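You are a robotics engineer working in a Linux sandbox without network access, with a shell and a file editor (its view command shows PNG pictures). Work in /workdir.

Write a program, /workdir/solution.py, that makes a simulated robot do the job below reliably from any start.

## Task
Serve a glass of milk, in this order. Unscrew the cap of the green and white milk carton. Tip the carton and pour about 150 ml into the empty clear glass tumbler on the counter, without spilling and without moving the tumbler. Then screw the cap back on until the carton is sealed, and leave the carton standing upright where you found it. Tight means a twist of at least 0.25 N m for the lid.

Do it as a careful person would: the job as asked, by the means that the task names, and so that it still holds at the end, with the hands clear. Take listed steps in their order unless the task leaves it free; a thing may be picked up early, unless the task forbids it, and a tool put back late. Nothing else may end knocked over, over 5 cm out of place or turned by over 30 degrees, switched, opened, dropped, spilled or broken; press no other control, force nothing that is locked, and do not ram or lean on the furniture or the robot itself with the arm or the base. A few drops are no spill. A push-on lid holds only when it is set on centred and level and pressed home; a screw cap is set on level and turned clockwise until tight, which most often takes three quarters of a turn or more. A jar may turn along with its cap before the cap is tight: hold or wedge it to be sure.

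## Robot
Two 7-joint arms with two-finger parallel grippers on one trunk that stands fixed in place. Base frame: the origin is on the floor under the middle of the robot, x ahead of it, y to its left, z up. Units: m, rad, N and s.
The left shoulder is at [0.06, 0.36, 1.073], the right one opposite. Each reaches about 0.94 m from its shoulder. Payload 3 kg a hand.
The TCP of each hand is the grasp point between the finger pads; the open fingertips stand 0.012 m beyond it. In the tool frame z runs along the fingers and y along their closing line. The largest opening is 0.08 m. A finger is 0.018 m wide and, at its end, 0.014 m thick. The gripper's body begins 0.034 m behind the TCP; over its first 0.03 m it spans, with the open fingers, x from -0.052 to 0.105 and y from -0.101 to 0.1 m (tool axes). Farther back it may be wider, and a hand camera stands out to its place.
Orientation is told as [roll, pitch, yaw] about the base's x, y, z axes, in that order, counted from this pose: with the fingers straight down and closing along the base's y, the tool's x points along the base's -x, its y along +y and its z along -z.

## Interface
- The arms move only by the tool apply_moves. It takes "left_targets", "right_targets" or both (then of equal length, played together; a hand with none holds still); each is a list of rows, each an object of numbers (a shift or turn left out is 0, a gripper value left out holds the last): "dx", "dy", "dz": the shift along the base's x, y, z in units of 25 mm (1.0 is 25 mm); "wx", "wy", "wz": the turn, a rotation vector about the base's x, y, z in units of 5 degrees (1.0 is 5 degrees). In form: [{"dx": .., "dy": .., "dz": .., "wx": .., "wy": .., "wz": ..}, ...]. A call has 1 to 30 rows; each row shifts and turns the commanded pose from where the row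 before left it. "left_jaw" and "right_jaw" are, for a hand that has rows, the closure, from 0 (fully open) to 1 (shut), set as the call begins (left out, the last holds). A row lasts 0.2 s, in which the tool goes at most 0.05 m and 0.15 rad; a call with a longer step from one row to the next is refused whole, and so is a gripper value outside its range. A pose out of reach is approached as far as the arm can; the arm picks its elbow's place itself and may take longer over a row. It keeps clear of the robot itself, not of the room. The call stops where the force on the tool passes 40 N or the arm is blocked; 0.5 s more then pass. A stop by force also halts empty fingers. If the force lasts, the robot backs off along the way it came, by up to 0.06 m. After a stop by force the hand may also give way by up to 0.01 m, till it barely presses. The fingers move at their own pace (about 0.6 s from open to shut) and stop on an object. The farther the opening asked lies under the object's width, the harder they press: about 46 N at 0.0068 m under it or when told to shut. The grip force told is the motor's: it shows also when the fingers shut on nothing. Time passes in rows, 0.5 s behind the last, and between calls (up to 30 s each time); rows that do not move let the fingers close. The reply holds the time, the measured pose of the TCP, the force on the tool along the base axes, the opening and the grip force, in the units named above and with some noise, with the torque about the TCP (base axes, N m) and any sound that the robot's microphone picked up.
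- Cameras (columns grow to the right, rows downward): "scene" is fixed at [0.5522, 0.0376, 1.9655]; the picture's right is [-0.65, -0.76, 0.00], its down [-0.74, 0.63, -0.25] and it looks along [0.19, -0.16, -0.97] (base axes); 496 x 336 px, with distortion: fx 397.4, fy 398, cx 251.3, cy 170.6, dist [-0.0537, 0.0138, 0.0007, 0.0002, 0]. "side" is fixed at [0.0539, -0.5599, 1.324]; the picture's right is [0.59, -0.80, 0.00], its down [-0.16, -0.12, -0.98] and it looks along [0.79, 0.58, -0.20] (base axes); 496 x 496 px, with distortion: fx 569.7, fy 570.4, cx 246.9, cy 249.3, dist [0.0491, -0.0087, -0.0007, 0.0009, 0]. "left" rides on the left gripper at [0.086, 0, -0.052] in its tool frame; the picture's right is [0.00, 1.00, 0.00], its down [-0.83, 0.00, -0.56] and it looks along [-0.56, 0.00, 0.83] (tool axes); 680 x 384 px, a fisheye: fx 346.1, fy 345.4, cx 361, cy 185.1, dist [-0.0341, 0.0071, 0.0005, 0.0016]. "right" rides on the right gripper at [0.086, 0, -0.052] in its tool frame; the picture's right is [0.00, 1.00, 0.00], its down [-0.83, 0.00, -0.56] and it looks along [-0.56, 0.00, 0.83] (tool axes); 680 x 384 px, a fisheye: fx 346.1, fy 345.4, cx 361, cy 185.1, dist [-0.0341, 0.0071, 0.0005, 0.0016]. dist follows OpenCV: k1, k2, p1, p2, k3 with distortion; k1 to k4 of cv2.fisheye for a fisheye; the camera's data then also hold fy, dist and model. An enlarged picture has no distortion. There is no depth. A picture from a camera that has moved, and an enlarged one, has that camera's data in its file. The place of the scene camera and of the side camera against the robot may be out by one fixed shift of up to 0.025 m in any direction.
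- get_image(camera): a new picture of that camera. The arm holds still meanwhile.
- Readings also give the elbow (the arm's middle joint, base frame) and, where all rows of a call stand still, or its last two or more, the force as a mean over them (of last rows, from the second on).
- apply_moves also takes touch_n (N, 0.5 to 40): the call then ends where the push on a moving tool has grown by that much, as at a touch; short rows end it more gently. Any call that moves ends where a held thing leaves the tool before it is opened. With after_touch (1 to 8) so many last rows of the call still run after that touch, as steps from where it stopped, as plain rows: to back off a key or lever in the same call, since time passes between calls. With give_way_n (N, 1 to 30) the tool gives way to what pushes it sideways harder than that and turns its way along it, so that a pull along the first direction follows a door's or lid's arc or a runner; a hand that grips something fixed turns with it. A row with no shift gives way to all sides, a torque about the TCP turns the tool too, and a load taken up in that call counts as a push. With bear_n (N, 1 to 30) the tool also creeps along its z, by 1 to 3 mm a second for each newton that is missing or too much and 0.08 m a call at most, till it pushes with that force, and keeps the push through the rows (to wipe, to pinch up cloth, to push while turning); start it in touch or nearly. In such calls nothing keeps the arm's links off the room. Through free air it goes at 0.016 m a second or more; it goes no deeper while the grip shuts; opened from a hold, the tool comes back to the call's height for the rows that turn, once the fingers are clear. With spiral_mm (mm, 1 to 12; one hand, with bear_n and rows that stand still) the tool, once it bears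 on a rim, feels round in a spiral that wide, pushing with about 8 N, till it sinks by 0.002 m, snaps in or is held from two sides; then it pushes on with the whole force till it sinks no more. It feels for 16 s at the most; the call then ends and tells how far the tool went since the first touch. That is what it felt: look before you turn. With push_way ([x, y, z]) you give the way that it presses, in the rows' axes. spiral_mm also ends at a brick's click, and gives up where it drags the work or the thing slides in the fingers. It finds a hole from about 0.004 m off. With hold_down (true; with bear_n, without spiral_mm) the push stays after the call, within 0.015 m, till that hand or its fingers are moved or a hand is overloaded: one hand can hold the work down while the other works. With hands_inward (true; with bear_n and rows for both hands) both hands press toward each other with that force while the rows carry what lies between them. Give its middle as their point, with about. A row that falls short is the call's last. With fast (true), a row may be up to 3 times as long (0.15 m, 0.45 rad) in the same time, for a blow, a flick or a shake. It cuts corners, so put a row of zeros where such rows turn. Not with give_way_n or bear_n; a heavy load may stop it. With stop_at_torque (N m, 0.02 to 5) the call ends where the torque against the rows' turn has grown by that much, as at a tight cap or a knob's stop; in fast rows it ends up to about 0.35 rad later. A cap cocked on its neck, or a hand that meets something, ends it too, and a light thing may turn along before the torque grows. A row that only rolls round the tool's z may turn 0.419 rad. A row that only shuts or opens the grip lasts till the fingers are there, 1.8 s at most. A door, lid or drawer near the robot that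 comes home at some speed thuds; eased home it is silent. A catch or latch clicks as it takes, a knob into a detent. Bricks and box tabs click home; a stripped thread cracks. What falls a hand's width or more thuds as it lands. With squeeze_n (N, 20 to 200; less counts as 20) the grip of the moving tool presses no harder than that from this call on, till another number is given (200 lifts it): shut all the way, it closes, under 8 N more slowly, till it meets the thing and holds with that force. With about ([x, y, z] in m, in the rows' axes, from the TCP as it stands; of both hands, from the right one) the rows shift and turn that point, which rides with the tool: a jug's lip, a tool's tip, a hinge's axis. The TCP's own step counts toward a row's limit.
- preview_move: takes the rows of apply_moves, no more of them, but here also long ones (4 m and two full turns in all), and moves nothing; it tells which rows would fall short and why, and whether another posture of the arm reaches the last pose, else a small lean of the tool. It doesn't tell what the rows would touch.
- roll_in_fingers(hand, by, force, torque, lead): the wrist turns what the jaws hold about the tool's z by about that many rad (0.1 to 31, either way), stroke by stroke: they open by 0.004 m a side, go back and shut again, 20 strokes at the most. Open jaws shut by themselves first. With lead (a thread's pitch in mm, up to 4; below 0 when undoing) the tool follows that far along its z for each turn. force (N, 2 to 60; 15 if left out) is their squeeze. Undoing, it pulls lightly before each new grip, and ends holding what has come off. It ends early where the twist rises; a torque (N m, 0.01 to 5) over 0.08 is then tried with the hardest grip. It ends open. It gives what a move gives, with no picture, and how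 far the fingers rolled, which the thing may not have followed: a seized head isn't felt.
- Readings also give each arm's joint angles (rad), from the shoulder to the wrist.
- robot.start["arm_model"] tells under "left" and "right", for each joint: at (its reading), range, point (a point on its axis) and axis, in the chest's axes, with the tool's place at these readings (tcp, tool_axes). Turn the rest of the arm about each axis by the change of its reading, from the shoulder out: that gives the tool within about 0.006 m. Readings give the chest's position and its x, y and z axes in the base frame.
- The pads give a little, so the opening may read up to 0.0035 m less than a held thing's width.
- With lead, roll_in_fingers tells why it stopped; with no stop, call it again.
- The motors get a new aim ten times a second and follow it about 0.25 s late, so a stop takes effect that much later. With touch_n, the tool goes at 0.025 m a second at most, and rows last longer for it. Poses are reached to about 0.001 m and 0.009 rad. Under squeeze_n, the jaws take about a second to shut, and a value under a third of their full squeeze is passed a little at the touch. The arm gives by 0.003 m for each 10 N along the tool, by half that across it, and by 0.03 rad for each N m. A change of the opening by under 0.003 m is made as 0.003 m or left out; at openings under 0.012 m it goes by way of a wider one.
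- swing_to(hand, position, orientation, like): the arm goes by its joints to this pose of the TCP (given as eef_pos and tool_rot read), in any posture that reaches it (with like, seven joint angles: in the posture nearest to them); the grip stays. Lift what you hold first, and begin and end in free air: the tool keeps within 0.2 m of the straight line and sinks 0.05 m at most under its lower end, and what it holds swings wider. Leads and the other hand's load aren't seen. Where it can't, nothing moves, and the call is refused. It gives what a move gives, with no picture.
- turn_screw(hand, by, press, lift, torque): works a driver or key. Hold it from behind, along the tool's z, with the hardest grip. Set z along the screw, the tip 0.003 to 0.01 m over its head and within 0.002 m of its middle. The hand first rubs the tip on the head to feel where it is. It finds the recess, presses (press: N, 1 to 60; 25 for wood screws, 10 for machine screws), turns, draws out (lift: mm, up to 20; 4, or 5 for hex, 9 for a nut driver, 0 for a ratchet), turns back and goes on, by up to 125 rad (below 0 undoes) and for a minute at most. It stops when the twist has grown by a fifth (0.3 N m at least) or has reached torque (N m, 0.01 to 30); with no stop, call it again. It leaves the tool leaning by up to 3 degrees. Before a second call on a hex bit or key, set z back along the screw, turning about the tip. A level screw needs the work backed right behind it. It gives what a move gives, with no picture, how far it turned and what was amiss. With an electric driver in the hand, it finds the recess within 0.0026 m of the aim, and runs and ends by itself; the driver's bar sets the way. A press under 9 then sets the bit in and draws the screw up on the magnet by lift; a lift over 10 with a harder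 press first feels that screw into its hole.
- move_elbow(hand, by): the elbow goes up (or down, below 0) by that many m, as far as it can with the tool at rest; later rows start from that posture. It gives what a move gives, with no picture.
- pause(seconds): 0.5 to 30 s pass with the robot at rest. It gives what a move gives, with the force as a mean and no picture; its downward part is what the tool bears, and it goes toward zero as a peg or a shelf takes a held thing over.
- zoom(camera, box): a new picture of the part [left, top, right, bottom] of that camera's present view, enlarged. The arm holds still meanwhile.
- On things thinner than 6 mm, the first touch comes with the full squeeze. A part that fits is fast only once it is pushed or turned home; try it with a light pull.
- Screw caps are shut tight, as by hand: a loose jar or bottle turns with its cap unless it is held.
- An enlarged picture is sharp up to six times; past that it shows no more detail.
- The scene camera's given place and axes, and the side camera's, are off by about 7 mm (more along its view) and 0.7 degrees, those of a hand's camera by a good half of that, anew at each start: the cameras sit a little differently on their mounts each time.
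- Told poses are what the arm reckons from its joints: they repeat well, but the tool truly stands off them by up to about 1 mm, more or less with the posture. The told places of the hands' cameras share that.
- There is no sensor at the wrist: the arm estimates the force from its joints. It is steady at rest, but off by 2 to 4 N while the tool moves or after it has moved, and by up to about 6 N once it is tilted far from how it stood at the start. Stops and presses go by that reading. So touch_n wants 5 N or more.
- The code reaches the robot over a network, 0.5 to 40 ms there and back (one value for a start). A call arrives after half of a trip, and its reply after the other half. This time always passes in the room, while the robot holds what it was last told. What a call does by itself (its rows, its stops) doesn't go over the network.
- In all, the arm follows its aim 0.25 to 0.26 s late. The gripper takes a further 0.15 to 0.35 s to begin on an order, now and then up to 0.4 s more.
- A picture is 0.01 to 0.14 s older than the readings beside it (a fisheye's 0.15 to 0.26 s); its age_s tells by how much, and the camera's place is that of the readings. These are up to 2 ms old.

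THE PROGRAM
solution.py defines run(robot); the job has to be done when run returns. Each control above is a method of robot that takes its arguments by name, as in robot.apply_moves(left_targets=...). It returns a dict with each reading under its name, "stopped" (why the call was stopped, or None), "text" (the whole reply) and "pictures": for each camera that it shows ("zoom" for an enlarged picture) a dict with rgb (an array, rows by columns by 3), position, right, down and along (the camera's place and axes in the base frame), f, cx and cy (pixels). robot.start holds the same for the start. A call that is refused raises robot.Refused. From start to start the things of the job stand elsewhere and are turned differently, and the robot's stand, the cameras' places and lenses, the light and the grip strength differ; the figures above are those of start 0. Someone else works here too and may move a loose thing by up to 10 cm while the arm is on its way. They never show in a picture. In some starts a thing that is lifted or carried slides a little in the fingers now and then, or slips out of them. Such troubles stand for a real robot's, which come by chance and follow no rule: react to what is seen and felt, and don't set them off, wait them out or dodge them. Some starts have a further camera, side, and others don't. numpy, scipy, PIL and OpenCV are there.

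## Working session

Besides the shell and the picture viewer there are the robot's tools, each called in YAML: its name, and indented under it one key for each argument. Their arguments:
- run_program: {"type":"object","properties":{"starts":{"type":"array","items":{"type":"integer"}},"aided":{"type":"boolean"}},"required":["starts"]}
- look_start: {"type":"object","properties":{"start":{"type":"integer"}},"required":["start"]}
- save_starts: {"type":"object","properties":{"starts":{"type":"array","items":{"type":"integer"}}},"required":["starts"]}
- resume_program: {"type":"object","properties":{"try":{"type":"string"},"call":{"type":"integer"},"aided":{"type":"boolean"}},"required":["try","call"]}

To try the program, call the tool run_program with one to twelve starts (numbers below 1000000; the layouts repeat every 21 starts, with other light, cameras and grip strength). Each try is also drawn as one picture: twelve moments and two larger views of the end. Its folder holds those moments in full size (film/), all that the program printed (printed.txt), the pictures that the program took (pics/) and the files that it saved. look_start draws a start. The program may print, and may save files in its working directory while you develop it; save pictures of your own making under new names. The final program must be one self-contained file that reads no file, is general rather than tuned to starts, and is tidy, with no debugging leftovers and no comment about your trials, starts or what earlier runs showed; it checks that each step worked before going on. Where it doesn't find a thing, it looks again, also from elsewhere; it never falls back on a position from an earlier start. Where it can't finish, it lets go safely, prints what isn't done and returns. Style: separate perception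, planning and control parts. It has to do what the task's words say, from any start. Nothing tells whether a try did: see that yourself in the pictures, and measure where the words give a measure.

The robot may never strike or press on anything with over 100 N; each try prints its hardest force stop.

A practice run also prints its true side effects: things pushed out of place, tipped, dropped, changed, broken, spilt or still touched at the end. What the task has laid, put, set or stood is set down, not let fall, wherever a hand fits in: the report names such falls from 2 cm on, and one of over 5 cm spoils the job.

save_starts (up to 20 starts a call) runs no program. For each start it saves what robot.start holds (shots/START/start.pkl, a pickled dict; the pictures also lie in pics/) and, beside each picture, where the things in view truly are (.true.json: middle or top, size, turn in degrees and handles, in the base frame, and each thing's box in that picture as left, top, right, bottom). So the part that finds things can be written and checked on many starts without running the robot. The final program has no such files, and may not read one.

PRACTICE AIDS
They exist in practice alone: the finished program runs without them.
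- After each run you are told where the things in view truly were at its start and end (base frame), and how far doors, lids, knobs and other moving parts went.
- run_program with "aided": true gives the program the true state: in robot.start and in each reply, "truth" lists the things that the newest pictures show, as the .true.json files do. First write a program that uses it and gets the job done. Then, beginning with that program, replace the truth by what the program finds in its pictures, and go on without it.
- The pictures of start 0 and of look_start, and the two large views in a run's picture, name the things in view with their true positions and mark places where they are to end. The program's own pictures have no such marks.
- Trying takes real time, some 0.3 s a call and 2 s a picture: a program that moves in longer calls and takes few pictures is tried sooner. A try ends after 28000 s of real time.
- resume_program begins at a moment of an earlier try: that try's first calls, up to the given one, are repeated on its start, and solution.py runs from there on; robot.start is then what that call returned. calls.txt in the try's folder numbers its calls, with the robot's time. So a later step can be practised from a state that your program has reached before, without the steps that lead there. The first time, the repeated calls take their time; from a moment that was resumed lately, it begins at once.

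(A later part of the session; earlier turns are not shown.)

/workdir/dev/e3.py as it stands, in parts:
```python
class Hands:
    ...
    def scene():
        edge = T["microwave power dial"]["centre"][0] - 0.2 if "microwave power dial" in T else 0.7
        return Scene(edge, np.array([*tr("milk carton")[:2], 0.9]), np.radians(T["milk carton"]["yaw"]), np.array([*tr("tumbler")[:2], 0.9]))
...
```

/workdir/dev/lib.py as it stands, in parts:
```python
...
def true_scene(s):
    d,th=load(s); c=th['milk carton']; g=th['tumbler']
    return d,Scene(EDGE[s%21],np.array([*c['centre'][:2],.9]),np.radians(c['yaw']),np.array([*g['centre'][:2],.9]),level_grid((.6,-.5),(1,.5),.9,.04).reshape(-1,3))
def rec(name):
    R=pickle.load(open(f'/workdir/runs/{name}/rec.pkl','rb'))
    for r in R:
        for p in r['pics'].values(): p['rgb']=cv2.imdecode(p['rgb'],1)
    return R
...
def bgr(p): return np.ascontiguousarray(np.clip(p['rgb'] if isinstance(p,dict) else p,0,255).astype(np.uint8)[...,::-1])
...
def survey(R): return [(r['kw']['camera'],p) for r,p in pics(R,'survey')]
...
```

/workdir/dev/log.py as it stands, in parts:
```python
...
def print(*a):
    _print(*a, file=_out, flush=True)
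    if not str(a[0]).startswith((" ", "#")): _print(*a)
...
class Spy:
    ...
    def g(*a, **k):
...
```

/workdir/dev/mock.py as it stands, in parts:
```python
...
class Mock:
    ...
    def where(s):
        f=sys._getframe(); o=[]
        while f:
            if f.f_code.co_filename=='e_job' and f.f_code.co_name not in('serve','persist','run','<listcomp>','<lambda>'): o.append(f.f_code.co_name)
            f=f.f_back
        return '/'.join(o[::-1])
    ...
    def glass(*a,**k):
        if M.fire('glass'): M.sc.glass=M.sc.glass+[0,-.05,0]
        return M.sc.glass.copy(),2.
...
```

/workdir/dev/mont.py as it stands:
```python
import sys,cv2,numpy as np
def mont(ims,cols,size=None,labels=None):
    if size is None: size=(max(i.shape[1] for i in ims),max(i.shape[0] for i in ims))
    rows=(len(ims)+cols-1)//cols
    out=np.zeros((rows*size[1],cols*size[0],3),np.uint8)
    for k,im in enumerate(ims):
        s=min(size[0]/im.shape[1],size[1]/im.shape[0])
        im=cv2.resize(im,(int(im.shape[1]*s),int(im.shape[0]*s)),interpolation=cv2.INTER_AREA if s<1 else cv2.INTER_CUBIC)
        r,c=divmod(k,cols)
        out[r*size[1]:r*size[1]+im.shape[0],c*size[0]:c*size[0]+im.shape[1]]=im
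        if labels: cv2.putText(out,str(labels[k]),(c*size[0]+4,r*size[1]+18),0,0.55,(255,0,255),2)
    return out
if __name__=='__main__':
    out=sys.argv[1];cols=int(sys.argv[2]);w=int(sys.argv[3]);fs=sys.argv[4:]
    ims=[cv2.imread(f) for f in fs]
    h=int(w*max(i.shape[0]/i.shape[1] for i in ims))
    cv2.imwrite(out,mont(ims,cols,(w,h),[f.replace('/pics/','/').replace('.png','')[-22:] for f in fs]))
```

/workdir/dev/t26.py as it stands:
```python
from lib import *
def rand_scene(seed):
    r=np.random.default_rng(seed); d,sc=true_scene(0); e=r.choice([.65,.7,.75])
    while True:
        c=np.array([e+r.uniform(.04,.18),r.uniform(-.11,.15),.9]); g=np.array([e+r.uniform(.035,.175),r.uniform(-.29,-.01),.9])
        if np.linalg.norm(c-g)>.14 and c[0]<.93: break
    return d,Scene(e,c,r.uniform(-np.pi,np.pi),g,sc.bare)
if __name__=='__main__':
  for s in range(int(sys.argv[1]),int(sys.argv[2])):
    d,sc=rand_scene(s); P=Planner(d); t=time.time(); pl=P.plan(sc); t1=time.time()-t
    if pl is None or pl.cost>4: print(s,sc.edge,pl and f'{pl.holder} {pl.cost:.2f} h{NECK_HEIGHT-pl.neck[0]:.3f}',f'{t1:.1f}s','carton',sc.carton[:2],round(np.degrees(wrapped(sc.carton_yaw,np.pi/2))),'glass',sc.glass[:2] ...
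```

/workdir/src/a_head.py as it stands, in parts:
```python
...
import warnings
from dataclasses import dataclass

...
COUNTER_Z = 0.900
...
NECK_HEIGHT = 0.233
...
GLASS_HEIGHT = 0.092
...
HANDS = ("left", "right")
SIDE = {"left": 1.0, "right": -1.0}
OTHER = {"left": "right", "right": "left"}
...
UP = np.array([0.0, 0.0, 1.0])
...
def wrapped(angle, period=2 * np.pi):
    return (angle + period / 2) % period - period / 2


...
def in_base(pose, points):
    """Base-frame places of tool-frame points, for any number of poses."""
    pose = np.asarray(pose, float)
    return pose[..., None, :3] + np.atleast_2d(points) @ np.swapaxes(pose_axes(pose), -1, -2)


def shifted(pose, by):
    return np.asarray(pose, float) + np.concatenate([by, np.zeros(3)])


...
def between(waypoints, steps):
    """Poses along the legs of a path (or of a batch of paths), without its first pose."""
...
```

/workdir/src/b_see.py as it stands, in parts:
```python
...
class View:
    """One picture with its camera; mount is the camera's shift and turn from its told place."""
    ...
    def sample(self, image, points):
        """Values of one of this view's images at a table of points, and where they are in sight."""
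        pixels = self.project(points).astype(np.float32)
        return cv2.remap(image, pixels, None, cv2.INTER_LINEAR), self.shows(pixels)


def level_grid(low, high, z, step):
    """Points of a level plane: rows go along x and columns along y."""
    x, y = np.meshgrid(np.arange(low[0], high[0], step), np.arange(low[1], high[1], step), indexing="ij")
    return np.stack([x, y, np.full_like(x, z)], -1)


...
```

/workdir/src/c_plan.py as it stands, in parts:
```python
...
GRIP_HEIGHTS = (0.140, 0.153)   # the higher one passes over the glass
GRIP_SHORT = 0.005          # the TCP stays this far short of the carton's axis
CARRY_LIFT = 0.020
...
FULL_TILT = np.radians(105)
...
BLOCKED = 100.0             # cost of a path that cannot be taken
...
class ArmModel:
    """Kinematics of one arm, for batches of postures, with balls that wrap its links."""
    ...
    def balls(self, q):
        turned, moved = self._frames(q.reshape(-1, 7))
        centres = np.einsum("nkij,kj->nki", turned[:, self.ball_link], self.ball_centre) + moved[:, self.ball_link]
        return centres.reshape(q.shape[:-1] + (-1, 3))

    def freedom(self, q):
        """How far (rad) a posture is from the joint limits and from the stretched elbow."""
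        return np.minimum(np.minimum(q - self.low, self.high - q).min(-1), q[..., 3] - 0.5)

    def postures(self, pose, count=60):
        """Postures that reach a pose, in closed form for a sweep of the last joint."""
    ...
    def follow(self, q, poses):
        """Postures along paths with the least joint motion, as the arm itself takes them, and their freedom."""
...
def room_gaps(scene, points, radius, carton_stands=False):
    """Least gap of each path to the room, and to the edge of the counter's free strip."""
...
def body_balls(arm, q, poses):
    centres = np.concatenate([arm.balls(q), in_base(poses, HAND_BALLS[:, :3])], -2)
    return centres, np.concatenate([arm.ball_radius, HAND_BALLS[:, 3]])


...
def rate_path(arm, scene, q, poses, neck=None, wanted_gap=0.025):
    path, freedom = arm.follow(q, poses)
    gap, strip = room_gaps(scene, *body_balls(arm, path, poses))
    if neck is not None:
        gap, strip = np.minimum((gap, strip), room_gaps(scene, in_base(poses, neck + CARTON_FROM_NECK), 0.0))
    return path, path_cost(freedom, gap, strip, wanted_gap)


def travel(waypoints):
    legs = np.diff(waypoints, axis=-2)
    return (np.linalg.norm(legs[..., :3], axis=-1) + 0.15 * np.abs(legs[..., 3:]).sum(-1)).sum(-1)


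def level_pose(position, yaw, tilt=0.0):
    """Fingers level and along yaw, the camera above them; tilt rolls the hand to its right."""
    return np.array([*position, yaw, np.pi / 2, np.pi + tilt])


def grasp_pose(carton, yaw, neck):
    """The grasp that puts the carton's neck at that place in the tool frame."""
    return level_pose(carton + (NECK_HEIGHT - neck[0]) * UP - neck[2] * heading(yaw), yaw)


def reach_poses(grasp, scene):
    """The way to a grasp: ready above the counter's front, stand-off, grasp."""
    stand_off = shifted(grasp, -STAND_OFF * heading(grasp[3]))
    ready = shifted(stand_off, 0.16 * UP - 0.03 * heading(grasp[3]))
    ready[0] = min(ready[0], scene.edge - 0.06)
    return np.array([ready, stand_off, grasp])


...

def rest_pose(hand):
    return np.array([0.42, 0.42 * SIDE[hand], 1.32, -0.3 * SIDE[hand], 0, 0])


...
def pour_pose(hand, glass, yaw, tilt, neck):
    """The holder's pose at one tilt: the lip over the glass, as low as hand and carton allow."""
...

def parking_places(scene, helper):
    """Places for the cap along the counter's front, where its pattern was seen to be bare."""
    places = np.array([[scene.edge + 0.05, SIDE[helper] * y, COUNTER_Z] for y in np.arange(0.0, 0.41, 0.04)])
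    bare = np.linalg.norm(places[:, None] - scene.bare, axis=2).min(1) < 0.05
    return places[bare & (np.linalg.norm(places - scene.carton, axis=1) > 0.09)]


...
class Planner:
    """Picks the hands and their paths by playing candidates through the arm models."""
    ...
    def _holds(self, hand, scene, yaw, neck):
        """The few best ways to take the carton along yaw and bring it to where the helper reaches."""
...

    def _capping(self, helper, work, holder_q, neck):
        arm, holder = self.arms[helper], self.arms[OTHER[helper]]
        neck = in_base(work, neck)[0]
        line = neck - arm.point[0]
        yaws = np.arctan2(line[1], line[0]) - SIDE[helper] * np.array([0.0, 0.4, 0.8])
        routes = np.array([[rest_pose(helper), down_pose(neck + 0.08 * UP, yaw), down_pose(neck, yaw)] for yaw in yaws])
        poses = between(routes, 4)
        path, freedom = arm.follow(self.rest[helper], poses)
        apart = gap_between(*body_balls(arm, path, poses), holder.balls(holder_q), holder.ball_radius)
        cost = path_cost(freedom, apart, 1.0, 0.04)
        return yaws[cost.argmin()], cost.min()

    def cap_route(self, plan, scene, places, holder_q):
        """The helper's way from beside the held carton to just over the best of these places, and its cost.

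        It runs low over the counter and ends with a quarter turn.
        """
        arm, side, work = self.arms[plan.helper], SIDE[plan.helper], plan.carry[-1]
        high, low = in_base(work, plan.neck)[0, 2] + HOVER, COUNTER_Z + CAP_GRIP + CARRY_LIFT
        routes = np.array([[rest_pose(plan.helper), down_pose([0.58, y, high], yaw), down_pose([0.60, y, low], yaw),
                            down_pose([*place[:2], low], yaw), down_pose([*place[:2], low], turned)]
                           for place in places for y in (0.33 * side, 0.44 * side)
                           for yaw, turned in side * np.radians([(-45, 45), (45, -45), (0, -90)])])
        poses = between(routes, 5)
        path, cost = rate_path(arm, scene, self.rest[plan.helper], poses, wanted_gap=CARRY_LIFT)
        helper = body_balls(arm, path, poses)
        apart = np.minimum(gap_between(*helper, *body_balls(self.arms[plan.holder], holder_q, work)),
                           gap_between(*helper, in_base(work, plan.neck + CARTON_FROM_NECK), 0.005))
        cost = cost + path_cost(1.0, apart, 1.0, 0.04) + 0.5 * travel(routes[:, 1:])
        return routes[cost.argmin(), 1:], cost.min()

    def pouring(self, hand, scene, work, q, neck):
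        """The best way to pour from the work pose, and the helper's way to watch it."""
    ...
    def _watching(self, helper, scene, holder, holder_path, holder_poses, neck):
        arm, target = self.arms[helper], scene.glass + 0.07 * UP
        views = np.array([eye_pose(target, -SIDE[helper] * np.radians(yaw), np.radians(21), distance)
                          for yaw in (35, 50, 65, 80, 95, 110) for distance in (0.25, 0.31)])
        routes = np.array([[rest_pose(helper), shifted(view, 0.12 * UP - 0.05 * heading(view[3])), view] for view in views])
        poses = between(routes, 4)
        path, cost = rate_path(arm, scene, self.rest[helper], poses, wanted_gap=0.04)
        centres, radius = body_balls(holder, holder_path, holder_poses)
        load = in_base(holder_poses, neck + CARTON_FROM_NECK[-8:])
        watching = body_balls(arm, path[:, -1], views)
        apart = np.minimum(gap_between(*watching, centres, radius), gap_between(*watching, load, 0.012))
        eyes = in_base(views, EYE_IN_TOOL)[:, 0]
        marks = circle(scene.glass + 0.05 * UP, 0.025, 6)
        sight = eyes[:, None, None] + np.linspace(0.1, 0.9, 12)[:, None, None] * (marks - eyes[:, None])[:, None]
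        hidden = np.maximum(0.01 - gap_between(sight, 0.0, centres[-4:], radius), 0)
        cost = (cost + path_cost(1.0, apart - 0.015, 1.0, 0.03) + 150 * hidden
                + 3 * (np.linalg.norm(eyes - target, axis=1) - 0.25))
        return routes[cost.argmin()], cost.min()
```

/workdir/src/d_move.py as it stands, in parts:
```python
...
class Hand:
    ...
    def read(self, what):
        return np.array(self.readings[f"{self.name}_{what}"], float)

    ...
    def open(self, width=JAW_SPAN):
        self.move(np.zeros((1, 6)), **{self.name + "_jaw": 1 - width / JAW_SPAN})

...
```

```bash
cd /workdir/dev; cat > t31.py <<'E'
from t26 import *
d,sc=true_scene(12); P=Planner(d)
for holder,yaw,ht in (('left',-46,.14),('left',44,.153),('right',44,.153),('right',44,.14)):
    arm=P.arms[holder]; neck=np.array([NECK_HEIGHT-ht,0,GRIP_SHORT]); g=grasp_pose(sc.carton,np.radians(yaw),neck); q=arm.postures(g); q=q[arm.freedom(q)>.05]
    print(holder,yaw,len(q)); 
    for x in q[::max(1,len(q)//8)]: print('   ',x.round(2),round(arm.freedom(x),2),'elbow',arm.balls(x)[2:4].mean(0).round(2),'gap',room_gaps(sc,*body_balls(arm,x[None],g[None]))[0].round(3))
    for cost,ready,reach,carry,q in P._holds(holder,sc,np.radians(yaw),neck)[:2]:
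        print('  hold',round(cost,1),carry[-1,:4].round(2),q.round(2))
        for y in np.radians([-50,-20,10]):
            t=[pour_pose(holder,sc.glass,y,tt,neck) for tt in np.linspace(0,FULL_TILT,8)]; routes=np.array([[carry[-1],[carry[-1][0],*t[0][1:]],*t]]); poses=np.concatenate([between(routes[:,:3],4),routes[:,3:]],1); path,fr=arm.follow(q,poses)
            print('     ',round(np.degrees(y)),path[0,7].round(2),path[0,-1].round(2),fr.round(2),np.round(room_gaps(sc,*body_balls(arm,path,poses)),3).ravel())
E
python t31.py
```

```text
left -46 29
    [-0.36  1.63  1.37  1.25 -1.15 -0.23 -3.55] 0.1 elbow [0.38 0.4  1.04] gap [-0.029]
    [-0.36  1.68  1.84  1.22  1.24 -0.22  0.14] 0.05 elbow [0.38 0.4  1.06] gap [0.026]
    [-0.41  1.67  1.62  1.46  0.07 -0.25  1.4 ] 0.06 elbow [0.38 0.41 1.05] gap [0.026]
    [-0.41  1.65  1.55  1.45 -0.19 -0.25  1.69] 0.08 elbow [0.38 0.41 1.05] gap [0.016]
    [-0.4   1.63  1.48  1.42 -0.45 -0.25  1.98] 0.1 elbow [0.38 0.41 1.05] gap [-0.012]
    [-0.15  1.52  1.09  0.71 -2.06 -0.41 -2.29] 0.17 elbow [0.38 0.34 1.05] gap [0.024]
    [-0.37  1.36  1.43  1.19  1.77  0.05  0.04] 0.36 elbow [0.38 0.4  1.13] gap [0.026]
    [-0.17  0.95  0.79  1.28  2.11  0.42  0.33] 0.75 elbow [0.36 0.35 1.21] gap [0.026]
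    [0.34 0.77 0.   1.36 2.38 0.7  0.62] 0.48 elbow [0.32 0.27 1.24] gap [0.026]
    [ 0.85  0.9  -0.72  1.42  2.65  0.91  0.91] 0.22 elbow [0.29 0.18 1.22] gap [0.026]
  hold 2.3 [ 0.58  0.06  1.06 -1.3 ] [-0.85  0.33  1.18  2.3   1.87  1.    0.53]
      -50 [0.29 1.29 0.69 0.54 1.37 0.3  1.07] [ 0.14  1.57  1.56  0.61  0.05  0.13 -0.31] [-1.] [-0.034 -0.092]
      -20 [-0.01  1.08  0.82  1.07  3.33  0.48 -0.87] [ 0.37  0.91  0.16  1.02  3.45  0.39 -2.24] [-0.72] [ 0.009 -0.026]
      10 [ 0.05  0.96  0.86  1.39  3.78  1.22 -1.1 ] [ 0.23  0.83  0.55  1.37  3.97  1.11 -2.83] [-1.21] [0.009 0.034]
  hold 2.3 [ 0.58  0.06  1.06 -1.3 ] [-0.08  0.14  0.36  2.32  1.98  1.2   0.6 ]
      -50 [0.4  1.25 0.27 0.52 1.77 0.4  1.07] [ 0.64  1.29 -0.63  0.55  2.48  0.57 -0.6 ] [-1.] [-0.034 -0.092]
      -20 [ 0.21  0.95  0.42  1.04  3.41  0.43 -0.58] [ 0.6   0.93 -0.23  0.98  3.49  0.33 -1.98] [-0.77] [ 0.009 -0.026]
      10 [ 0.28  0.83  0.48  1.36  4.    1.09 -0.98] [ 0.44  0.78  0.24  1.35  4.13  1.   -2.76] [-1.37] [0.009 0.034]
left 44 3
    [ 0.98  1.55 -1.46  0.65 -0.12  1.1  -1.51] 0.15 elbow [0.31 0.14 1.07] gap [0.027]
    [ 0.93  1.42 -1.1   0.62 -0.54  1.15 -1.42] 0.12 elbow [0.31 0.15 1.08] gap [0.027]
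    [ 0.33  1.4   1.05  0.62 -2.6   1.63 -1.42] 0.12 elbow [0.34 0.19 1.08] gap [0.027]
  hold 4.6 [0.58 0.06 1.07 0.77] [ 2.06  1.45 -1.54  2.11 -0.19  0.73 -1.44]
      -50 [ 0.39  1.67 -2.33  0.5   0.47 -0.82 -1.32] [ 0.23  1.55 -4.8   0.46  0.2   0.18 -0.38] [-1.93] [-0.032 -0.09 ]
      -20 [ 0.96  1.64 -1.73  1.08 -0.08 -0.47 -1.33] [ 0.79  1.91 -2.51  0.99 -0.37 -0.49 -2.1 ] [-0.21] [ 0.006 -0.025]
      10 [ 1.37  1.51 -1.54  1.43 -0.23  0.12 -1.41] [ 1.31  1.29 -1.33  1.31 -0.9   0.28 -2.82] [0.2] [0.006 0.034]
  hold 4.7 [ 0.58 -0.02  1.07  0.77] [ 2.    1.45 -1.52  1.85 -0.17  0.93 -1.46]
      -50 [ 0.41  1.72 -2.36  0.59  0.51 -0.84 -1.32] [ 0.24  1.52 -4.9   0.45  0.37  0.19 -0.44] [-2.04] [-0.032 -0.09 ]
      -20 [ 0.96  1.64 -1.73  1.08 -0.08 -0.47 -1.32] [ 0.79  1.91 -2.52  0.99 -0.38 -0.49 -2.09] [-0.21] [ 0.006 -0.025]
      10 [ 1.37  1.51 -1.54  1.43 -0.23  0.12 -1.4 ] [ 1.31  1.29 -1.33  1.31 -0.9   0.28 -2.82] [0.2] [0.006 0.034]
right 44 44
    [-0.15  1.67  1.44  0.85 -1.93 -0.17 -2.77] 0.06 elbow [ 0.38 -0.33  1.03] gap [-0.008]
    [-0.1   1.66  1.96  0.74  1.97 -0.25 -0.74] 0.06 elbow [ 0.38 -0.31  1.07] gap [0.027]
    [-0.2   1.43  1.51  0.96  1.97 -0.03 -0.25] 0.3 elbow [ 0.38 -0.34  1.11] gap [0.027]
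    [-0.04  0.99  0.77  1.13  2.23  0.32  0.23] 0.63 elbow [ 0.36 -0.31  1.2 ] gap [0.027]
    [ 0.63  0.84 -0.31  1.25  2.57  0.66  0.72] 0.3 elbow [ 0.31 -0.21  1.23] gap [0.027]
    [-0.16  1.47  1.15  1.11 -0.95 -0.34 -3.45] 0.19 elbow [ 0.39 -0.34  1.07] gap [0.013]
    [-0.06  1.4   0.9   0.94 -1.19 -0.41 -2.97] 0.17 elbow [ 0.38 -0.32  1.08] gap [0.003]
    [-0.24  1.67  1.71  1.31  0.22 -0.31  1.2 ] 0.06 elbow [ 0.39 -0.36  1.05] gap [0.027]
    [-0.24  1.61  1.54  1.32 -0.14 -0.31  1.69] 0.12 elbow [ 0.39 -0.36  1.06] gap [0.027]
  hold 2.4 [ 0.58 -0.06  1.07  1.27] [-0.89  0.26  1.22  2.31  1.93  1.    0.55]
      -50 [-1.73 -1.03  1.87  1.77  5.37  0.77 -1.04] [-1.87 -0.87  2.1   1.7   5.15  0.93 -2.78] [-2.51] [0.006 0.051]
      -20 [-1.88 -0.9   1.88  1.77  4.26  0.37 -0.18] [-1.83 -1.39  1.55  1.66  4.37 -0.01 -1.68] [-1.51] [0.006 0.042]
      10 [-2.19 -0.76  2.18  1.68  3.11  0.62  0.63] [-1.91 -1.43  1.67  1.67  3.17  0.61 -0.46] [-0.37] [ 0.006 -0.   ]
  hold 2.4 [0.58 0.02 1.07 1.27] [-0.65  0.42  1.18  2.19  2.03  0.81  0.44]
      -50 [-1.8  -0.89  2.01  1.75  5.19  0.88 -0.96] [-1.93 -0.81  2.2   1.69  5.06  1.   -2.75] [-2.33] [0.006 0.051]
      -20 [-1.97 -0.72  2.06  1.8   4.2   0.52 -0.29] [-1.84 -1.1   1.75  1.72  4.36  0.23 -1.92] [-1.49] [0.006 0.042]
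      10 [-0.63  0.75  0.94  1.66  3.11  0.58 -0.56] [-0.15  0.55  0.37  1.68  3.13  0.62 -2.01] [-1.] [ 0.006 -0.   ]
right 44 41
    [-0.13  1.67  1.39  0.82 -1.9  -0.21 -2.77] 0.06 elbow [ 0.38 -0.32  1.03] gap [-0.019]
    [-0.13  1.68  1.93  0.81  1.9  -0.22 -0.64] 0.05 elbow [ 0.38 -0.32  1.07] gap [0.016]
    [-0.21  1.35  1.37  1.01  2.02  0.06 -0.15] 0.37 elbow [ 0.38 -0.34  1.12] gap [0.016]
    [0.08 0.93 0.54 1.17 2.32 0.43 0.33] 0.54 elbow [ 0.35 -0.29  1.21] gap [0.016]
    [ 0.79  0.91 -0.55  1.27  2.67  0.73  0.82] 0.2 elbow [ 0.3  -0.18  1.21] gap [0.016]
    [-0.15  1.5   1.13  1.06 -1.05 -0.35 -3.36] 0.23 elbow [ 0.39 -0.33  1.06] gap [-0.003]
    [-0.03  1.42  0.85  0.87 -1.24 -0.43 -2.87] 0.14 elbow [ 0.38 -0.31  1.07] gap [-0.012]
    [-0.24  1.67  1.62  1.32 -0.03 -0.3   1.49] 0.06 elbow [ 0.39 -0.36  1.05] gap [0.016]
    [-0.23  1.61  1.46  1.28 -0.4  -0.31  1.98] 0.1 elbow [ 0.39 -0.35  1.05] gap [0.016]
  hold 2.8 [ 0.58 -0.06  1.06  1.27] [-0.43  0.16  0.73  2.33  1.99  1.13  0.57]
      -50 [-0.14  0.7   0.8   1.75  4.23  1.74 -0.94] [-0.03  0.63  0.65  1.75  4.32  1.67 -2.75] [-1.7] [0.009 0.061]
      -20 [-0.44  0.57  0.83  1.92  3.8   1.15 -0.81] [-0.18  0.46  0.53  1.91  3.89  1.05 -2.54] [-1.25] [0.009 0.042]
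      10 [-0.44  0.64  0.69  1.67  3.09  0.61 -0.35] [-0.01  0.52  0.18  1.67  3.1   0.62 -1.89] [-0.38] [ 0.009 -0.001]
  hold 2.8 [0.58 0.02 1.06 1.27] [-0.31  0.27  0.79  2.21  2.1   0.97  0.49]
      -50 [-0.1   0.68  0.75  1.75  4.26  1.72 -0.93] [ 0.    0.61  0.61  1.75  4.34  1.65 -2.75] [-1.72] [0.009 0.061]
      -20 [-0.41  0.56  0.8   1.92  3.81  1.14 -0.79] [-0.16  0.46  0.5   1.9   3.89  1.04 -2.54] [-1.25] [0.009 0.042]
      10 [-0.44  0.64  0.69  1.67  3.09  0.61 -0.35] [-0.01  0.52  0.18  1.67  3.1   0.62 -1.89] [-0.38] [ 0.009 -0.001]
```

```bash
cd /workdir/dev; cat > t32.py <<'E'
from lib import *
ims=[]
for n in ['013_start23','013_start25','013_start22','013_start27']:
    R=rec(n); V=[View(p) for h,p in survey(R)[:11] if h!='scene']
    g=level_grid((.6,-.9),(1.1,.9),.9,.0015); acc=[];
    for v in V:
        f,s=v.sample(v.rgb,g); acc.append(np.where(s[...,None],f,np.nan))
    with warnings.catch_warnings():
        warnings.simplefilter('ignore'); im=bgr(np.nan_to_num(np.nanmedian(acc,0)))[::-1,::-1].copy()
    for y in np.arange(-.8,.81,.1):
        u=int((.9-y)/.0015); cv2.line(im,(u,im.shape[0]-12),(u,im.shape[0]),(255,0,255)); cv2.putText(im,f'{y:.1f}',(u-12,im.shape[0]-15),0,.4,(255,0,255))
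    ims.append(im)
cv2.imwrite('/workdir/v/a.png',np.vstack(ims))
E
python t32.py
```

```text
Traceback (most recent call last):
  File "/workdir/dev/t32.py", line 9, in <module>
    warnings.simplefilter('ignore'); im=bgr(np.nan_to_num(np.nanmedian(acc,0)))[::-1,::-1].copy()
                                        ~~~^^^^^^^^^^^^^^^^^^^^^^^^^^^^^^^^^^^^
  File "/workdir/dev/lib.py", line 20, in bgr
    def bgr(p): return np.ascontiguousarray(np.clip(p['rgb'] if isinstance(p,dict) else p,0,255).astype(np.uint8)[...,::-1])
                                            ~~~~~~~~~~~~~~~~~~~~~~~~~~~~~~~~~~~~~~~~~~~~~~~~~~~~~~~~~~~~~~~~~~~~~^^^^^^^^^^
IndexError: invalid index to scalar variable.
```

View /workdir/v/a.png

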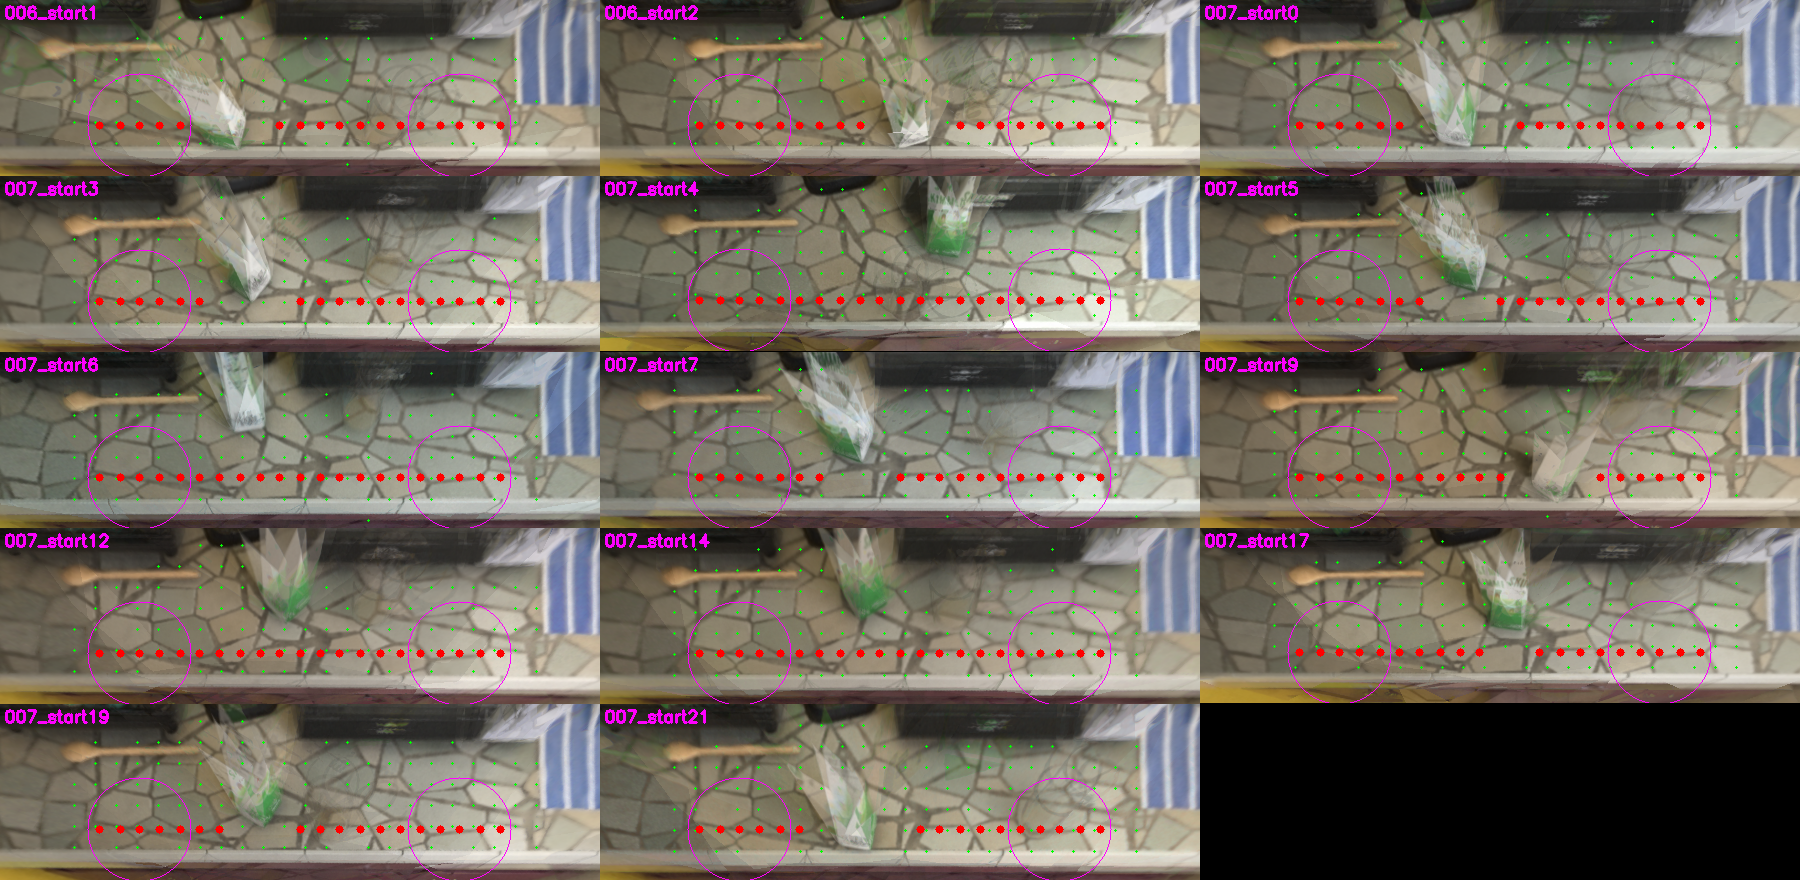

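```bash
cd /workdir && cp -r src /tmp/src_v1 && python - <<'E'
p='src/c_plan.py'; s=open(p).read()
a=s.index('def parking_places'); b=s.index('    def _capping(')
new='''def free_places(scene, ys, depth):
    """Those places along the counter's front where its pattern was seen to be bare."""
    places = np.array([[scene.edge + depth, y, COUNTER_Z] for y in ys])
    return places[np.linalg.norm(places[:, None] - scene.bare, axis=2).min(1) < 0.05]


def parking_places(scene, helper):
    places = free_places(scene, SIDE[helper] * np.arange(0.16, 0.49, 0.04), 0.05)
    return places[np.linalg.norm(places - scene.carton, axis=1) > 0.09]


@dataclass
class Pouring:
    yaw: float
    approach: np.ndarray    # holder: from the work pose to the side of the glass
    watch: np.ndarray       # helper: from its rest pose to the pose that it watches from
    cost: float


@dataclass
class Plan:
    """A way to take the carton and carry it, either to the work pose or to another place on the counter."""
    holder: str
    neck: np.ndarray        # top of the carton's neck in the holder's tool frame
    ready_posture: np.ndarray
    reach: np.ndarray       # ready, stand-off, grasp
    carry: np.ndarray       # lifted, two corners, end
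    end_posture: np.ndarray
    cost: float
    cap_yaw: float = 0.0    # of the helper over the neck
    leave: np.ndarray = None    # like reach, at the other place


class Planner:
    """Picks the hands and their paths by playing candidates through the arm models."""

    def __init__(self, start):
        chest = np.array(start["chest position"])
        self.arms = {hand: ArmModel(start["arm_model"][hand], chest) for hand in HANDS}
        self.rest = {hand: arm.follow(arm.home, between([[*arm.tcp, 0, 0, 0], rest_pose(hand)], 8)[None])[0][0, -1]
                     for hand, arm in self.arms.items()}

    def serving(self, scene, holders):
        """The best plan in which one of these hands holds the carton all through the job, or None."""
        best, bound = None, BLOCKED
        for holder, grasp, neck in self._grasps(scene, holders):
            works = [level_pose([0.58, SIDE[holder] * y, grasp[2] + CARRY_LIFT], grasp[3] + swing)
                     for y in (0.06, -0.02, -0.10) for swing in (-0.5, 0.0, 0.5)]
            for plan in self._holds(holder, scene, grasp, neck, works)[:8]:
                if plan.cost < bound - 0.5:
                    plan.cap_yaw, cost = self._capping(plan)
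                    plan.cost += cost
                if plan.cost < bound - 0.5:
                    plan.cost += self.cap_route(plan, scene, parking_places(scene, OTHER[holder]), plan.end_posture)[1]
                if plan.cost < bound - 0.2:
                    plan.cost += self.pouring(holder, scene, plan.carry[-1], plan.end_posture, neck).cost
                    if plan.cost < bound:
                        best, bound = plan, plan.cost
        return best

    def staging(self, scene, holders):
        """The best plan that stands the carton where it is easy to serve from, or None."""
        places = [place for place in free_places(scene, np.arange(-0.1, 0.21, 0.1), 0.07)
                  if np.linalg.norm(place - scene.glass) > 0.15]
        best, bound = None, BLOCKED
        for foot, yaw in itertools.product(places, (0.5, -0.3)):
            spin = wrapped(yaw - scene.carton_yaw, np.pi / 2)
            move = self._moving(scene, foot, [spin, spin - np.copysign(np.pi / 2, spin)])
            plan = move and move.cost < bound - 1.5 and self.serving(replace(scene, carton=foot, carton_yaw=yaw), holders)
            if plan and move.cost + plan.cost < bound:
                best, bound = move, move.cost + plan.cost
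        return best

    def homing(self, scene, foot, yaw):
        """The best plan that stands the carton at that foot and yaw, or None: the way from there, played backward."""
        way = self._moving(replace(scene, carton=foot, carton_yaw=yaw), scene.carton, [scene.carton_yaw - yaw])
        return way and replace(way, ready_posture=way.end_posture, reach=way.leave, carry=way.carry[::-1], leave=way.reach)

    def _moving(self, scene, foot, spins):
        """The best plan that stands the carton at that foot, turned by one of the spins; None if there is none."""
        plans = []
        for holder, grasp, neck in self._grasps(scene, HANDS):
            ends = [grasp_pose(foot + CARRY_LIFT * UP, grasp[3] + spin, neck) for spin in spins]
            for plan in self._holds(holder, scene, grasp, neck, ends):
                plan.leave = reach_poses(shifted(plan.carry[-1], -CARRY_LIFT * UP), scene)
                poses = between([plan.carry[-1], *plan.leave[::-1]], 4)
                path, cost = rate_path(self.arms[holder], scene, plan.end_posture, poses[None])
                plans.append(replace(plan, end_posture=path[0, -1], cost=plan.cost + cost[0]))
        return min((plan for plan in plans if plan.cost < BLOCKED), key=lambda plan: plan.cost, default=None)

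    @staticmethod
    def _grasps(scene, holders):
        yaws = wrapped(scene.carton_yaw, np.pi / 2) + np.pi / 2 * np.array([0, -1, 1])
        for height, holder, yaw in itertools.product(GRIP_HEIGHTS, holders, yaws[np.abs(yaws) < np.radians(80)]):
            neck = np.array([NECK_HEIGHT - height, 0.0, GRIP_SHORT])
            yield holder, grasp_pose(scene.carton, yaw, neck), neck

    def _holds(self, hand, scene, grasp, neck, ends):
        """Plans that carry the carton from the grasp to one of the end poses, the best first."""
        arm = self.arms[hand]
        q = arm.postures(grasp)
        q = q[arm.freedom(q) > 0.05]
        if not len(q):
            return []
        q = q[np.argsort(-arm.freedom(q))][::1 + len(q) // 16]
        reach = reach_poses(grasp, scene)
        poses = np.vstack([grasp, between(reach[::-1], 4)])
        backward, cost = rate_path(arm, scene, q, np.broadcast_to(poses, (len(q),) + poses.shape))
        cost += 50 * (grasp[2] - COUNTER_Z - GRIP_HEIGHTS[0])
        chosen, plans = [], []
        for k in np.argsort(cost):
            if cost[k] < BLOCKED and len(chosen) < 3 and all(np.linalg.norm(q[k] - other) > 1.0 for other in chosen):
                chosen.append(q[k])
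                routes = np.concatenate([self._carries(grasp, end) for end in ends])
                path, total = rate_path(arm, scene, q[k], between(routes, 3), neck, CARRY_LIFT)
                total += cost[k] + 0.5 * travel(routes) + 4 * (routes[:, 0, 2] - grasp[2] - CARRY_LIFT)
                plans += [Plan(hand, neck, backward[k, -1], reach, routes[n], path[n, -1], total[n])
                          for group in np.split(np.arange(len(routes)), len(ends))
                          for n in [group[total[group].argmin()]] if total[n] < BLOCKED]
        return sorted(plans, key=lambda plan: plan.cost)

    @staticmethod
    def _carries(grasp, end):
        """Ways from just over the grasp to an end pose: straight, round the glass, or over it."""
        routes = []
        for lift, dodge in [(0.0, dodge) for dodge in (0.0, -0.05, 0.05, -0.10, 0.10)] + [(GLASS_HEIGHT, 0.0)]:
            lifted = shifted(grasp, (CARRY_LIFT + lift) * UP)
            front = np.array([end[0], lifted[1] + dodge, lifted[2], *(lifted[3:] + end[3:]) / 2])
            routes.append([lifted, shifted(lifted, [-0.02, dodge, 0]), front, end])
        return np.array(routes)

    def way_back(self, plan, scene, pose, q):
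        """The holder's waypoints from a pose to just over the place where it took the carton."""
        routes = self._carries(plan.reach[2], pose)[:, ::-1]
        routes = np.concatenate([routes, routes[:1, [0, 0, 0, 3]]])
        cost = rate_path(self.arms[plan.holder], scene, q, between(routes, 4), plan.neck, CARRY_LIFT)[1]
        return routes[np.argmin(cost + 0.5 * travel(routes) + 4 * routes[:, -1, 2]), 1:]

'''
s=s[:a]+new+s[b:]
s=s.replace('''    def _capping(self, helper, work, holder_q, neck):
        arm, holder = self.arms[helper], self.arms[OTHER[helper]]
        neck = in_base(work, neck)[0]
''','''    def _capping(self, plan):
        """The best yaw for the helper over the neck, and its cost."""
        helper = OTHER[plan.holder]
        arm, holder = self.arms[helper], self.arms[plan.holder]
        neck = in_base(plan.carry[-1], plan.neck)[0]
''').replace("holder.balls(holder_q), holder.ball_radius)","holder.balls(plan.end_posture), holder.ball_radius)")
s=s.replace('''        arm, side, work = self.arms[plan.helper], SIDE[plan.helper], plan.carry[-1]
''','''        hand = OTHER[plan.holder]
        arm, side, work = self.arms[hand], SIDE[hand], plan.carry[-1]
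''').replace("rest_pose(plan.helper)","rest_pose(hand)").replace("self.rest[plan.helper]","self.rest[hand]")
s=s.replace("for distance in (0.25, 0.31)]","for distance in (0.25, 0.31, 0.37)]")
open(p,'w').write(s)
p='src/a_head.py'; s=open(p).read()
s=s.replace("from dataclasses import dataclass","from dataclasses import dataclass, replace")
open(p,'w').write(s)
E
cd dev; cat > t33.py <<'E'
from t26 import *
def show(tag,d,sc,always=False):
    P=Planner(d); t=time.time(); pl=P.serving(sc,HANDS); t1=time.time()-t; m=''
    if pl is None or pl.cost>6:
        mv=P.staging(sc,HANDS)
        if mv:
            foot=in_base(mv.leave[2],mv.neck)[0]-NECK_HEIGHT*UP; sc2=replace(sc,carton=foot,carton_yaw=sc.carton_yaw+mv.leave[2,3]-mv.reach[2,3]); p2=P.serving(sc2,HANDS); bk=P.homing(sc2,sc.carton,sc.carton_yaw)
            m=f'-> {mv.holder} {mv.cost:.1f} to {foot[:2]} yaw {mv.reach[2,3]:.2f}>{mv.leave[2,3]:.2f}; then {p2.holder} {p2.cost:.1f}; back {bk and round(bk.cost,1)} {time.time()-t-t1:.0f}s'
        else: m='-> NO STAGING'
    if m or always: print(tag,sc.edge,pl and f'{pl.holder} {pl.cost:.2f} h{NECK_HEIGHT-pl.neck[0]:.3f} w{pl.carry[-1,1:4:2]}',f'{t1:.1f}s','c',sc.carton[:2],round(np.degrees(wrapped(sc.carton_yaw,np.pi/2))),'g',sc.glass[:2],m,flush=True)
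if __name__=='__main__':
    for s in range(int(sys.argv[2]),int(sys.argv[3])):
        show(s,*(true_scene(s) if sys.argv[1]=='true' else rand_scene(s)),sys.argv[1]=='true')
E
export OMP_NUM_THREADS=1; python t33.py true 0 11 > /tmp/a & python t33.py true 11 21 > /tmp/b; wait; cat /tmp/a /tmp/b
```

```text
0 0.75 right 1.37 h0.140 w[-0.06  -0.175] 6.0s c [0.795 0.083] -10 g [ 0.811 -0.273] 
1 0.7 right 1.18 h0.140 w[ 0.02  -0.262] 2.9s c [0.739 0.147] -15 g [ 0.734 -0.162] 
2 0.7 left 0.68 h0.140 w[-0.02   0.262] 3.1s c [ 0.743 -0.019] 15 g [ 0.779 -0.161] 
3 0.75 left 0.89 h0.140 w[0.06 0.39] 2.9s c [0.843 0.102] -39 g [ 0.856 -0.163] 
4 0.65 left 4.53 h0.153 w[-0.02  -0.157] 3.1s c [ 0.823 -0.092] -9 g [ 0.691 -0.015] 
5 0.7 right 1.15 h0.140 w[ 0.02  -0.297] 3.8s c [0.809 0.068] -17 g [ 0.779 -0.157] 
6 0.75 left 5.24 h0.140 w[-0.02   0.157] 3.8s c [0.928 0.106] 9 g [ 0.918 -0.121] 
7 0.7 right 1.49 h0.140 w[-0.06  -0.367] 2.8s c [0.819 0.094] -21 g [ 0.81  -0.198] 
8 0.65 left 0.89 h0.140 w[-0.1    0.698] 4.2s c [ 0.748 -0.02 ] 40 g [ 0.691 -0.211] 
9 0.7 right 2.26 h0.140 w[-0.06  -0.628] 6.3s c [ 0.743 -0.109] -36 g [ 0.873 -0.241] 
10 0.7 right 2.28 h0.140 w[-0.06  -0.175] 4.1s c [0.846 0.066] -10 g [ 0.788 -0.258] 
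11 0.7 left 0.75 h0.140 w[-0.02   0.593] 3.9s c [0.778 0.069] 34 g [ 0.774 -0.247] 
12 0.7 left 6.54 h0.140 w[0.06  0.268] 10.7s c [0.855 0.026] 44 g [ 0.833 -0.139] -> left 2.1 to [ 0.77 -0.  ] yaw -0.80>-1.07; then left 1.1; back 2.1 12s
13 0.65 left 0.88 h0.140 w[-0.02   0.716] 2.0s c [0.76  0.071] 41 g [ 0.694 -0.189] 
14 0.75 left 3.77 h0.140 w[0.06  0.541] 2.6s c [0.91  0.067] 31 g [ 0.873 -0.103] 
15 0.65 left 2.76 h0.140 w[-0.02   0.181] 3.2s c [0.8   0.104] 39 g [ 0.733 -0.114] 
16 0.65 left 0.77 h0.140 w[0.06  0.378] 3.1s c [0.705 0.04 ] -7 g [ 0.748 -0.17 ] 
17 0.65 left 2.75 h0.140 w[-0.1  -0.14] 6.9s c [ 0.779 -0.017] -8 g [ 0.806 -0.287] 
18 0.7 left 0.93 h0.140 w[0.06  0.524] 2.6s c [0.784 0.005] 30 g [ 0.797 -0.135] 
19 0.7 right 0.92 h0.140 w[ 0.02  -0.076] 3.5s c [0.796 0.08 ] -33 g [ 0.754 -0.062] 
20 0.7 right 1.68 h0.140 w[ 0.02  -0.605] 5.2s c [0.781 0.103] -6 g [ 0.808 -0.237] 
```

```bash
cd /workdir/dev; export OMP_NUM_THREADS=1; timeout 570 python t33.py rand 0 60 > /tmp/a & timeout 570 python t33.py rand 60 120 > /tmp/b; wait; cat /tmp/a /tmp/b
```

```text
0 0.75 None 0.0s c [0.918 0.048] -23 g [ 0.887 -0.138] -> NO STAGING
5 0.75 right 6.40 h0.140 w[-0.06   1.338] 4.8s c [0.903 0.024] -42 g [ 0.825 -0.275] -> left 2.1 to [0.82 0.1 ] yaw -0.73>-1.07; then left 2.3; back 2.1 48s
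7 0.75 None 2.9s c [0.916 0.092] 44 g [ 0.817 -0.206] -> left 3.0 to [ 0.82 -0.  ] yaw -0.79>-1.07; then left 0.7; back 3.0 8s
13 0.75 None 0.0s c [0.91  0.101] -19 g [ 0.822 -0.268] -> NO STAGING
15 0.75 None 3.2s c [ 0.904 -0.02 ] -37 g [ 0.791 -0.13 ] -> left 3.4 to [0.82 0.1 ] yaw -0.65>-1.07; then left 0.4; back 3.4 4s
22 0.75 None 3.9s c [0.928 0.111] 20 g [ 0.902 -0.276] -> left 4.8 to [ 0.82 -0.1 ] yaw 0.35>-0.30; then right 1.8; back 4.8 43s
26 0.75 None 1.5s c [0.867 0.055] -27 g [ 0.809 -0.135] -> right 3.8 to [0.82 0.1 ] yaw 1.10>1.27; then right 0.9; back 3.8 6s
32 0.75 None 0.0s c [0.926 0.141] -15 g [ 0.879 -0.058] -> NO STAGING
39 0.75 right 6.74 h0.153 w[-0.06  -0.622] 7.2s c [0.883 0.089] -7 g [ 0.877 -0.231] -> right 5.5 to [0.82 0.  ] yaw -0.12>-0.30; then right 1.1; back 5.5 23s
40 0.7 None 3.5s c [0.837 0.135] -28 g [ 0.743 -0.097] -> left 3.7 to [0.77 0.1 ] yaw -0.49>-1.07; then left 0.4; back 3.7 4s
44 0.75 None 7.1s c [ 0.826 -0.004] 39 g [ 0.921 -0.245] -> right 1.9 to [0.82 0.  ] yaw 0.67>1.27; then right 2.6; back 1.9 48s
50 0.75 None 5.2s c [0.907 0.032] -37 g [ 0.921 -0.224] -> right 3.5 to [0.82 0.  ] yaw 0.92>1.27; then right 2.4; back 3.5 45s
55 0.75 right 6.13 h0.140 w[ 0.02  -0.556] 6.6s c [0.895 0.073] -3 g [ 0.918 -0.271] -> left 1.9 to [ 0.82 -0.1 ] yaw -0.06>-0.30; then right 2.8; back 1.9 35s
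62 0.7 None 1.3s c [0.845 0.093] -27 g [ 0.775 -0.096] -> right 4.9 to [0.77 0.1 ] yaw 1.11>1.27; then right 1.0; back 4.9 5s
66 0.75 None 2.1s c [0.917 0.096] -7 g [ 0.859 -0.251] -> left 4.8 to [ 0.82 -0.1 ] yaw -0.12>-0.30; then right 1.2; back 4.8 34s
76 0.7 None 2.6s c [0.878 0.067] 21 g [ 0.836 -0.268] -> left 3.5 to [ 0.77 -0.1 ] yaw 0.37>0.50; then right 1.9; back 3.5 47s
78 0.75 None 2.8s c [0.918 0.025] 25 g [ 0.902 -0.186] -> NO STAGING
89 0.75 None 2.3s c [0.898 0.08 ] -36 g [ 0.788 -0.139] -> left 2.1 to [0.82 0.1 ] yaw -0.62>-1.07; then left 0.4; back 2.1 4s
91 0.75 None 1.9s c [0.917 0.103] -34 g [ 0.826 -0.056] -> left 2.8 to [0.82 0.1 ] yaw -0.60>-1.07; then left 0.9; back 2.8 6s
96 0.75 None 1.6s c [0.893 0.033] -23 g [ 0.854 -0.141] -> right 5.8 to [0.82 0.1 ] yaw 1.16>1.27; then right 1.0; back 5.8 5s
100 0.75 None 2.5s c [0.874 0.095] -22 g [ 0.912 -0.097] -> right 4.6 to [0.82 0.1 ] yaw 1.19>1.27; then right 1.9; back 4.6 13s
115 0.7 None 6.7s c [0.825 0.031] 42 g [ 0.85 -0.29] -> left 0.9 to [ 0.77 -0.1 ] yaw 0.74>0.50; then right 2.1; back 0.9 46s
```

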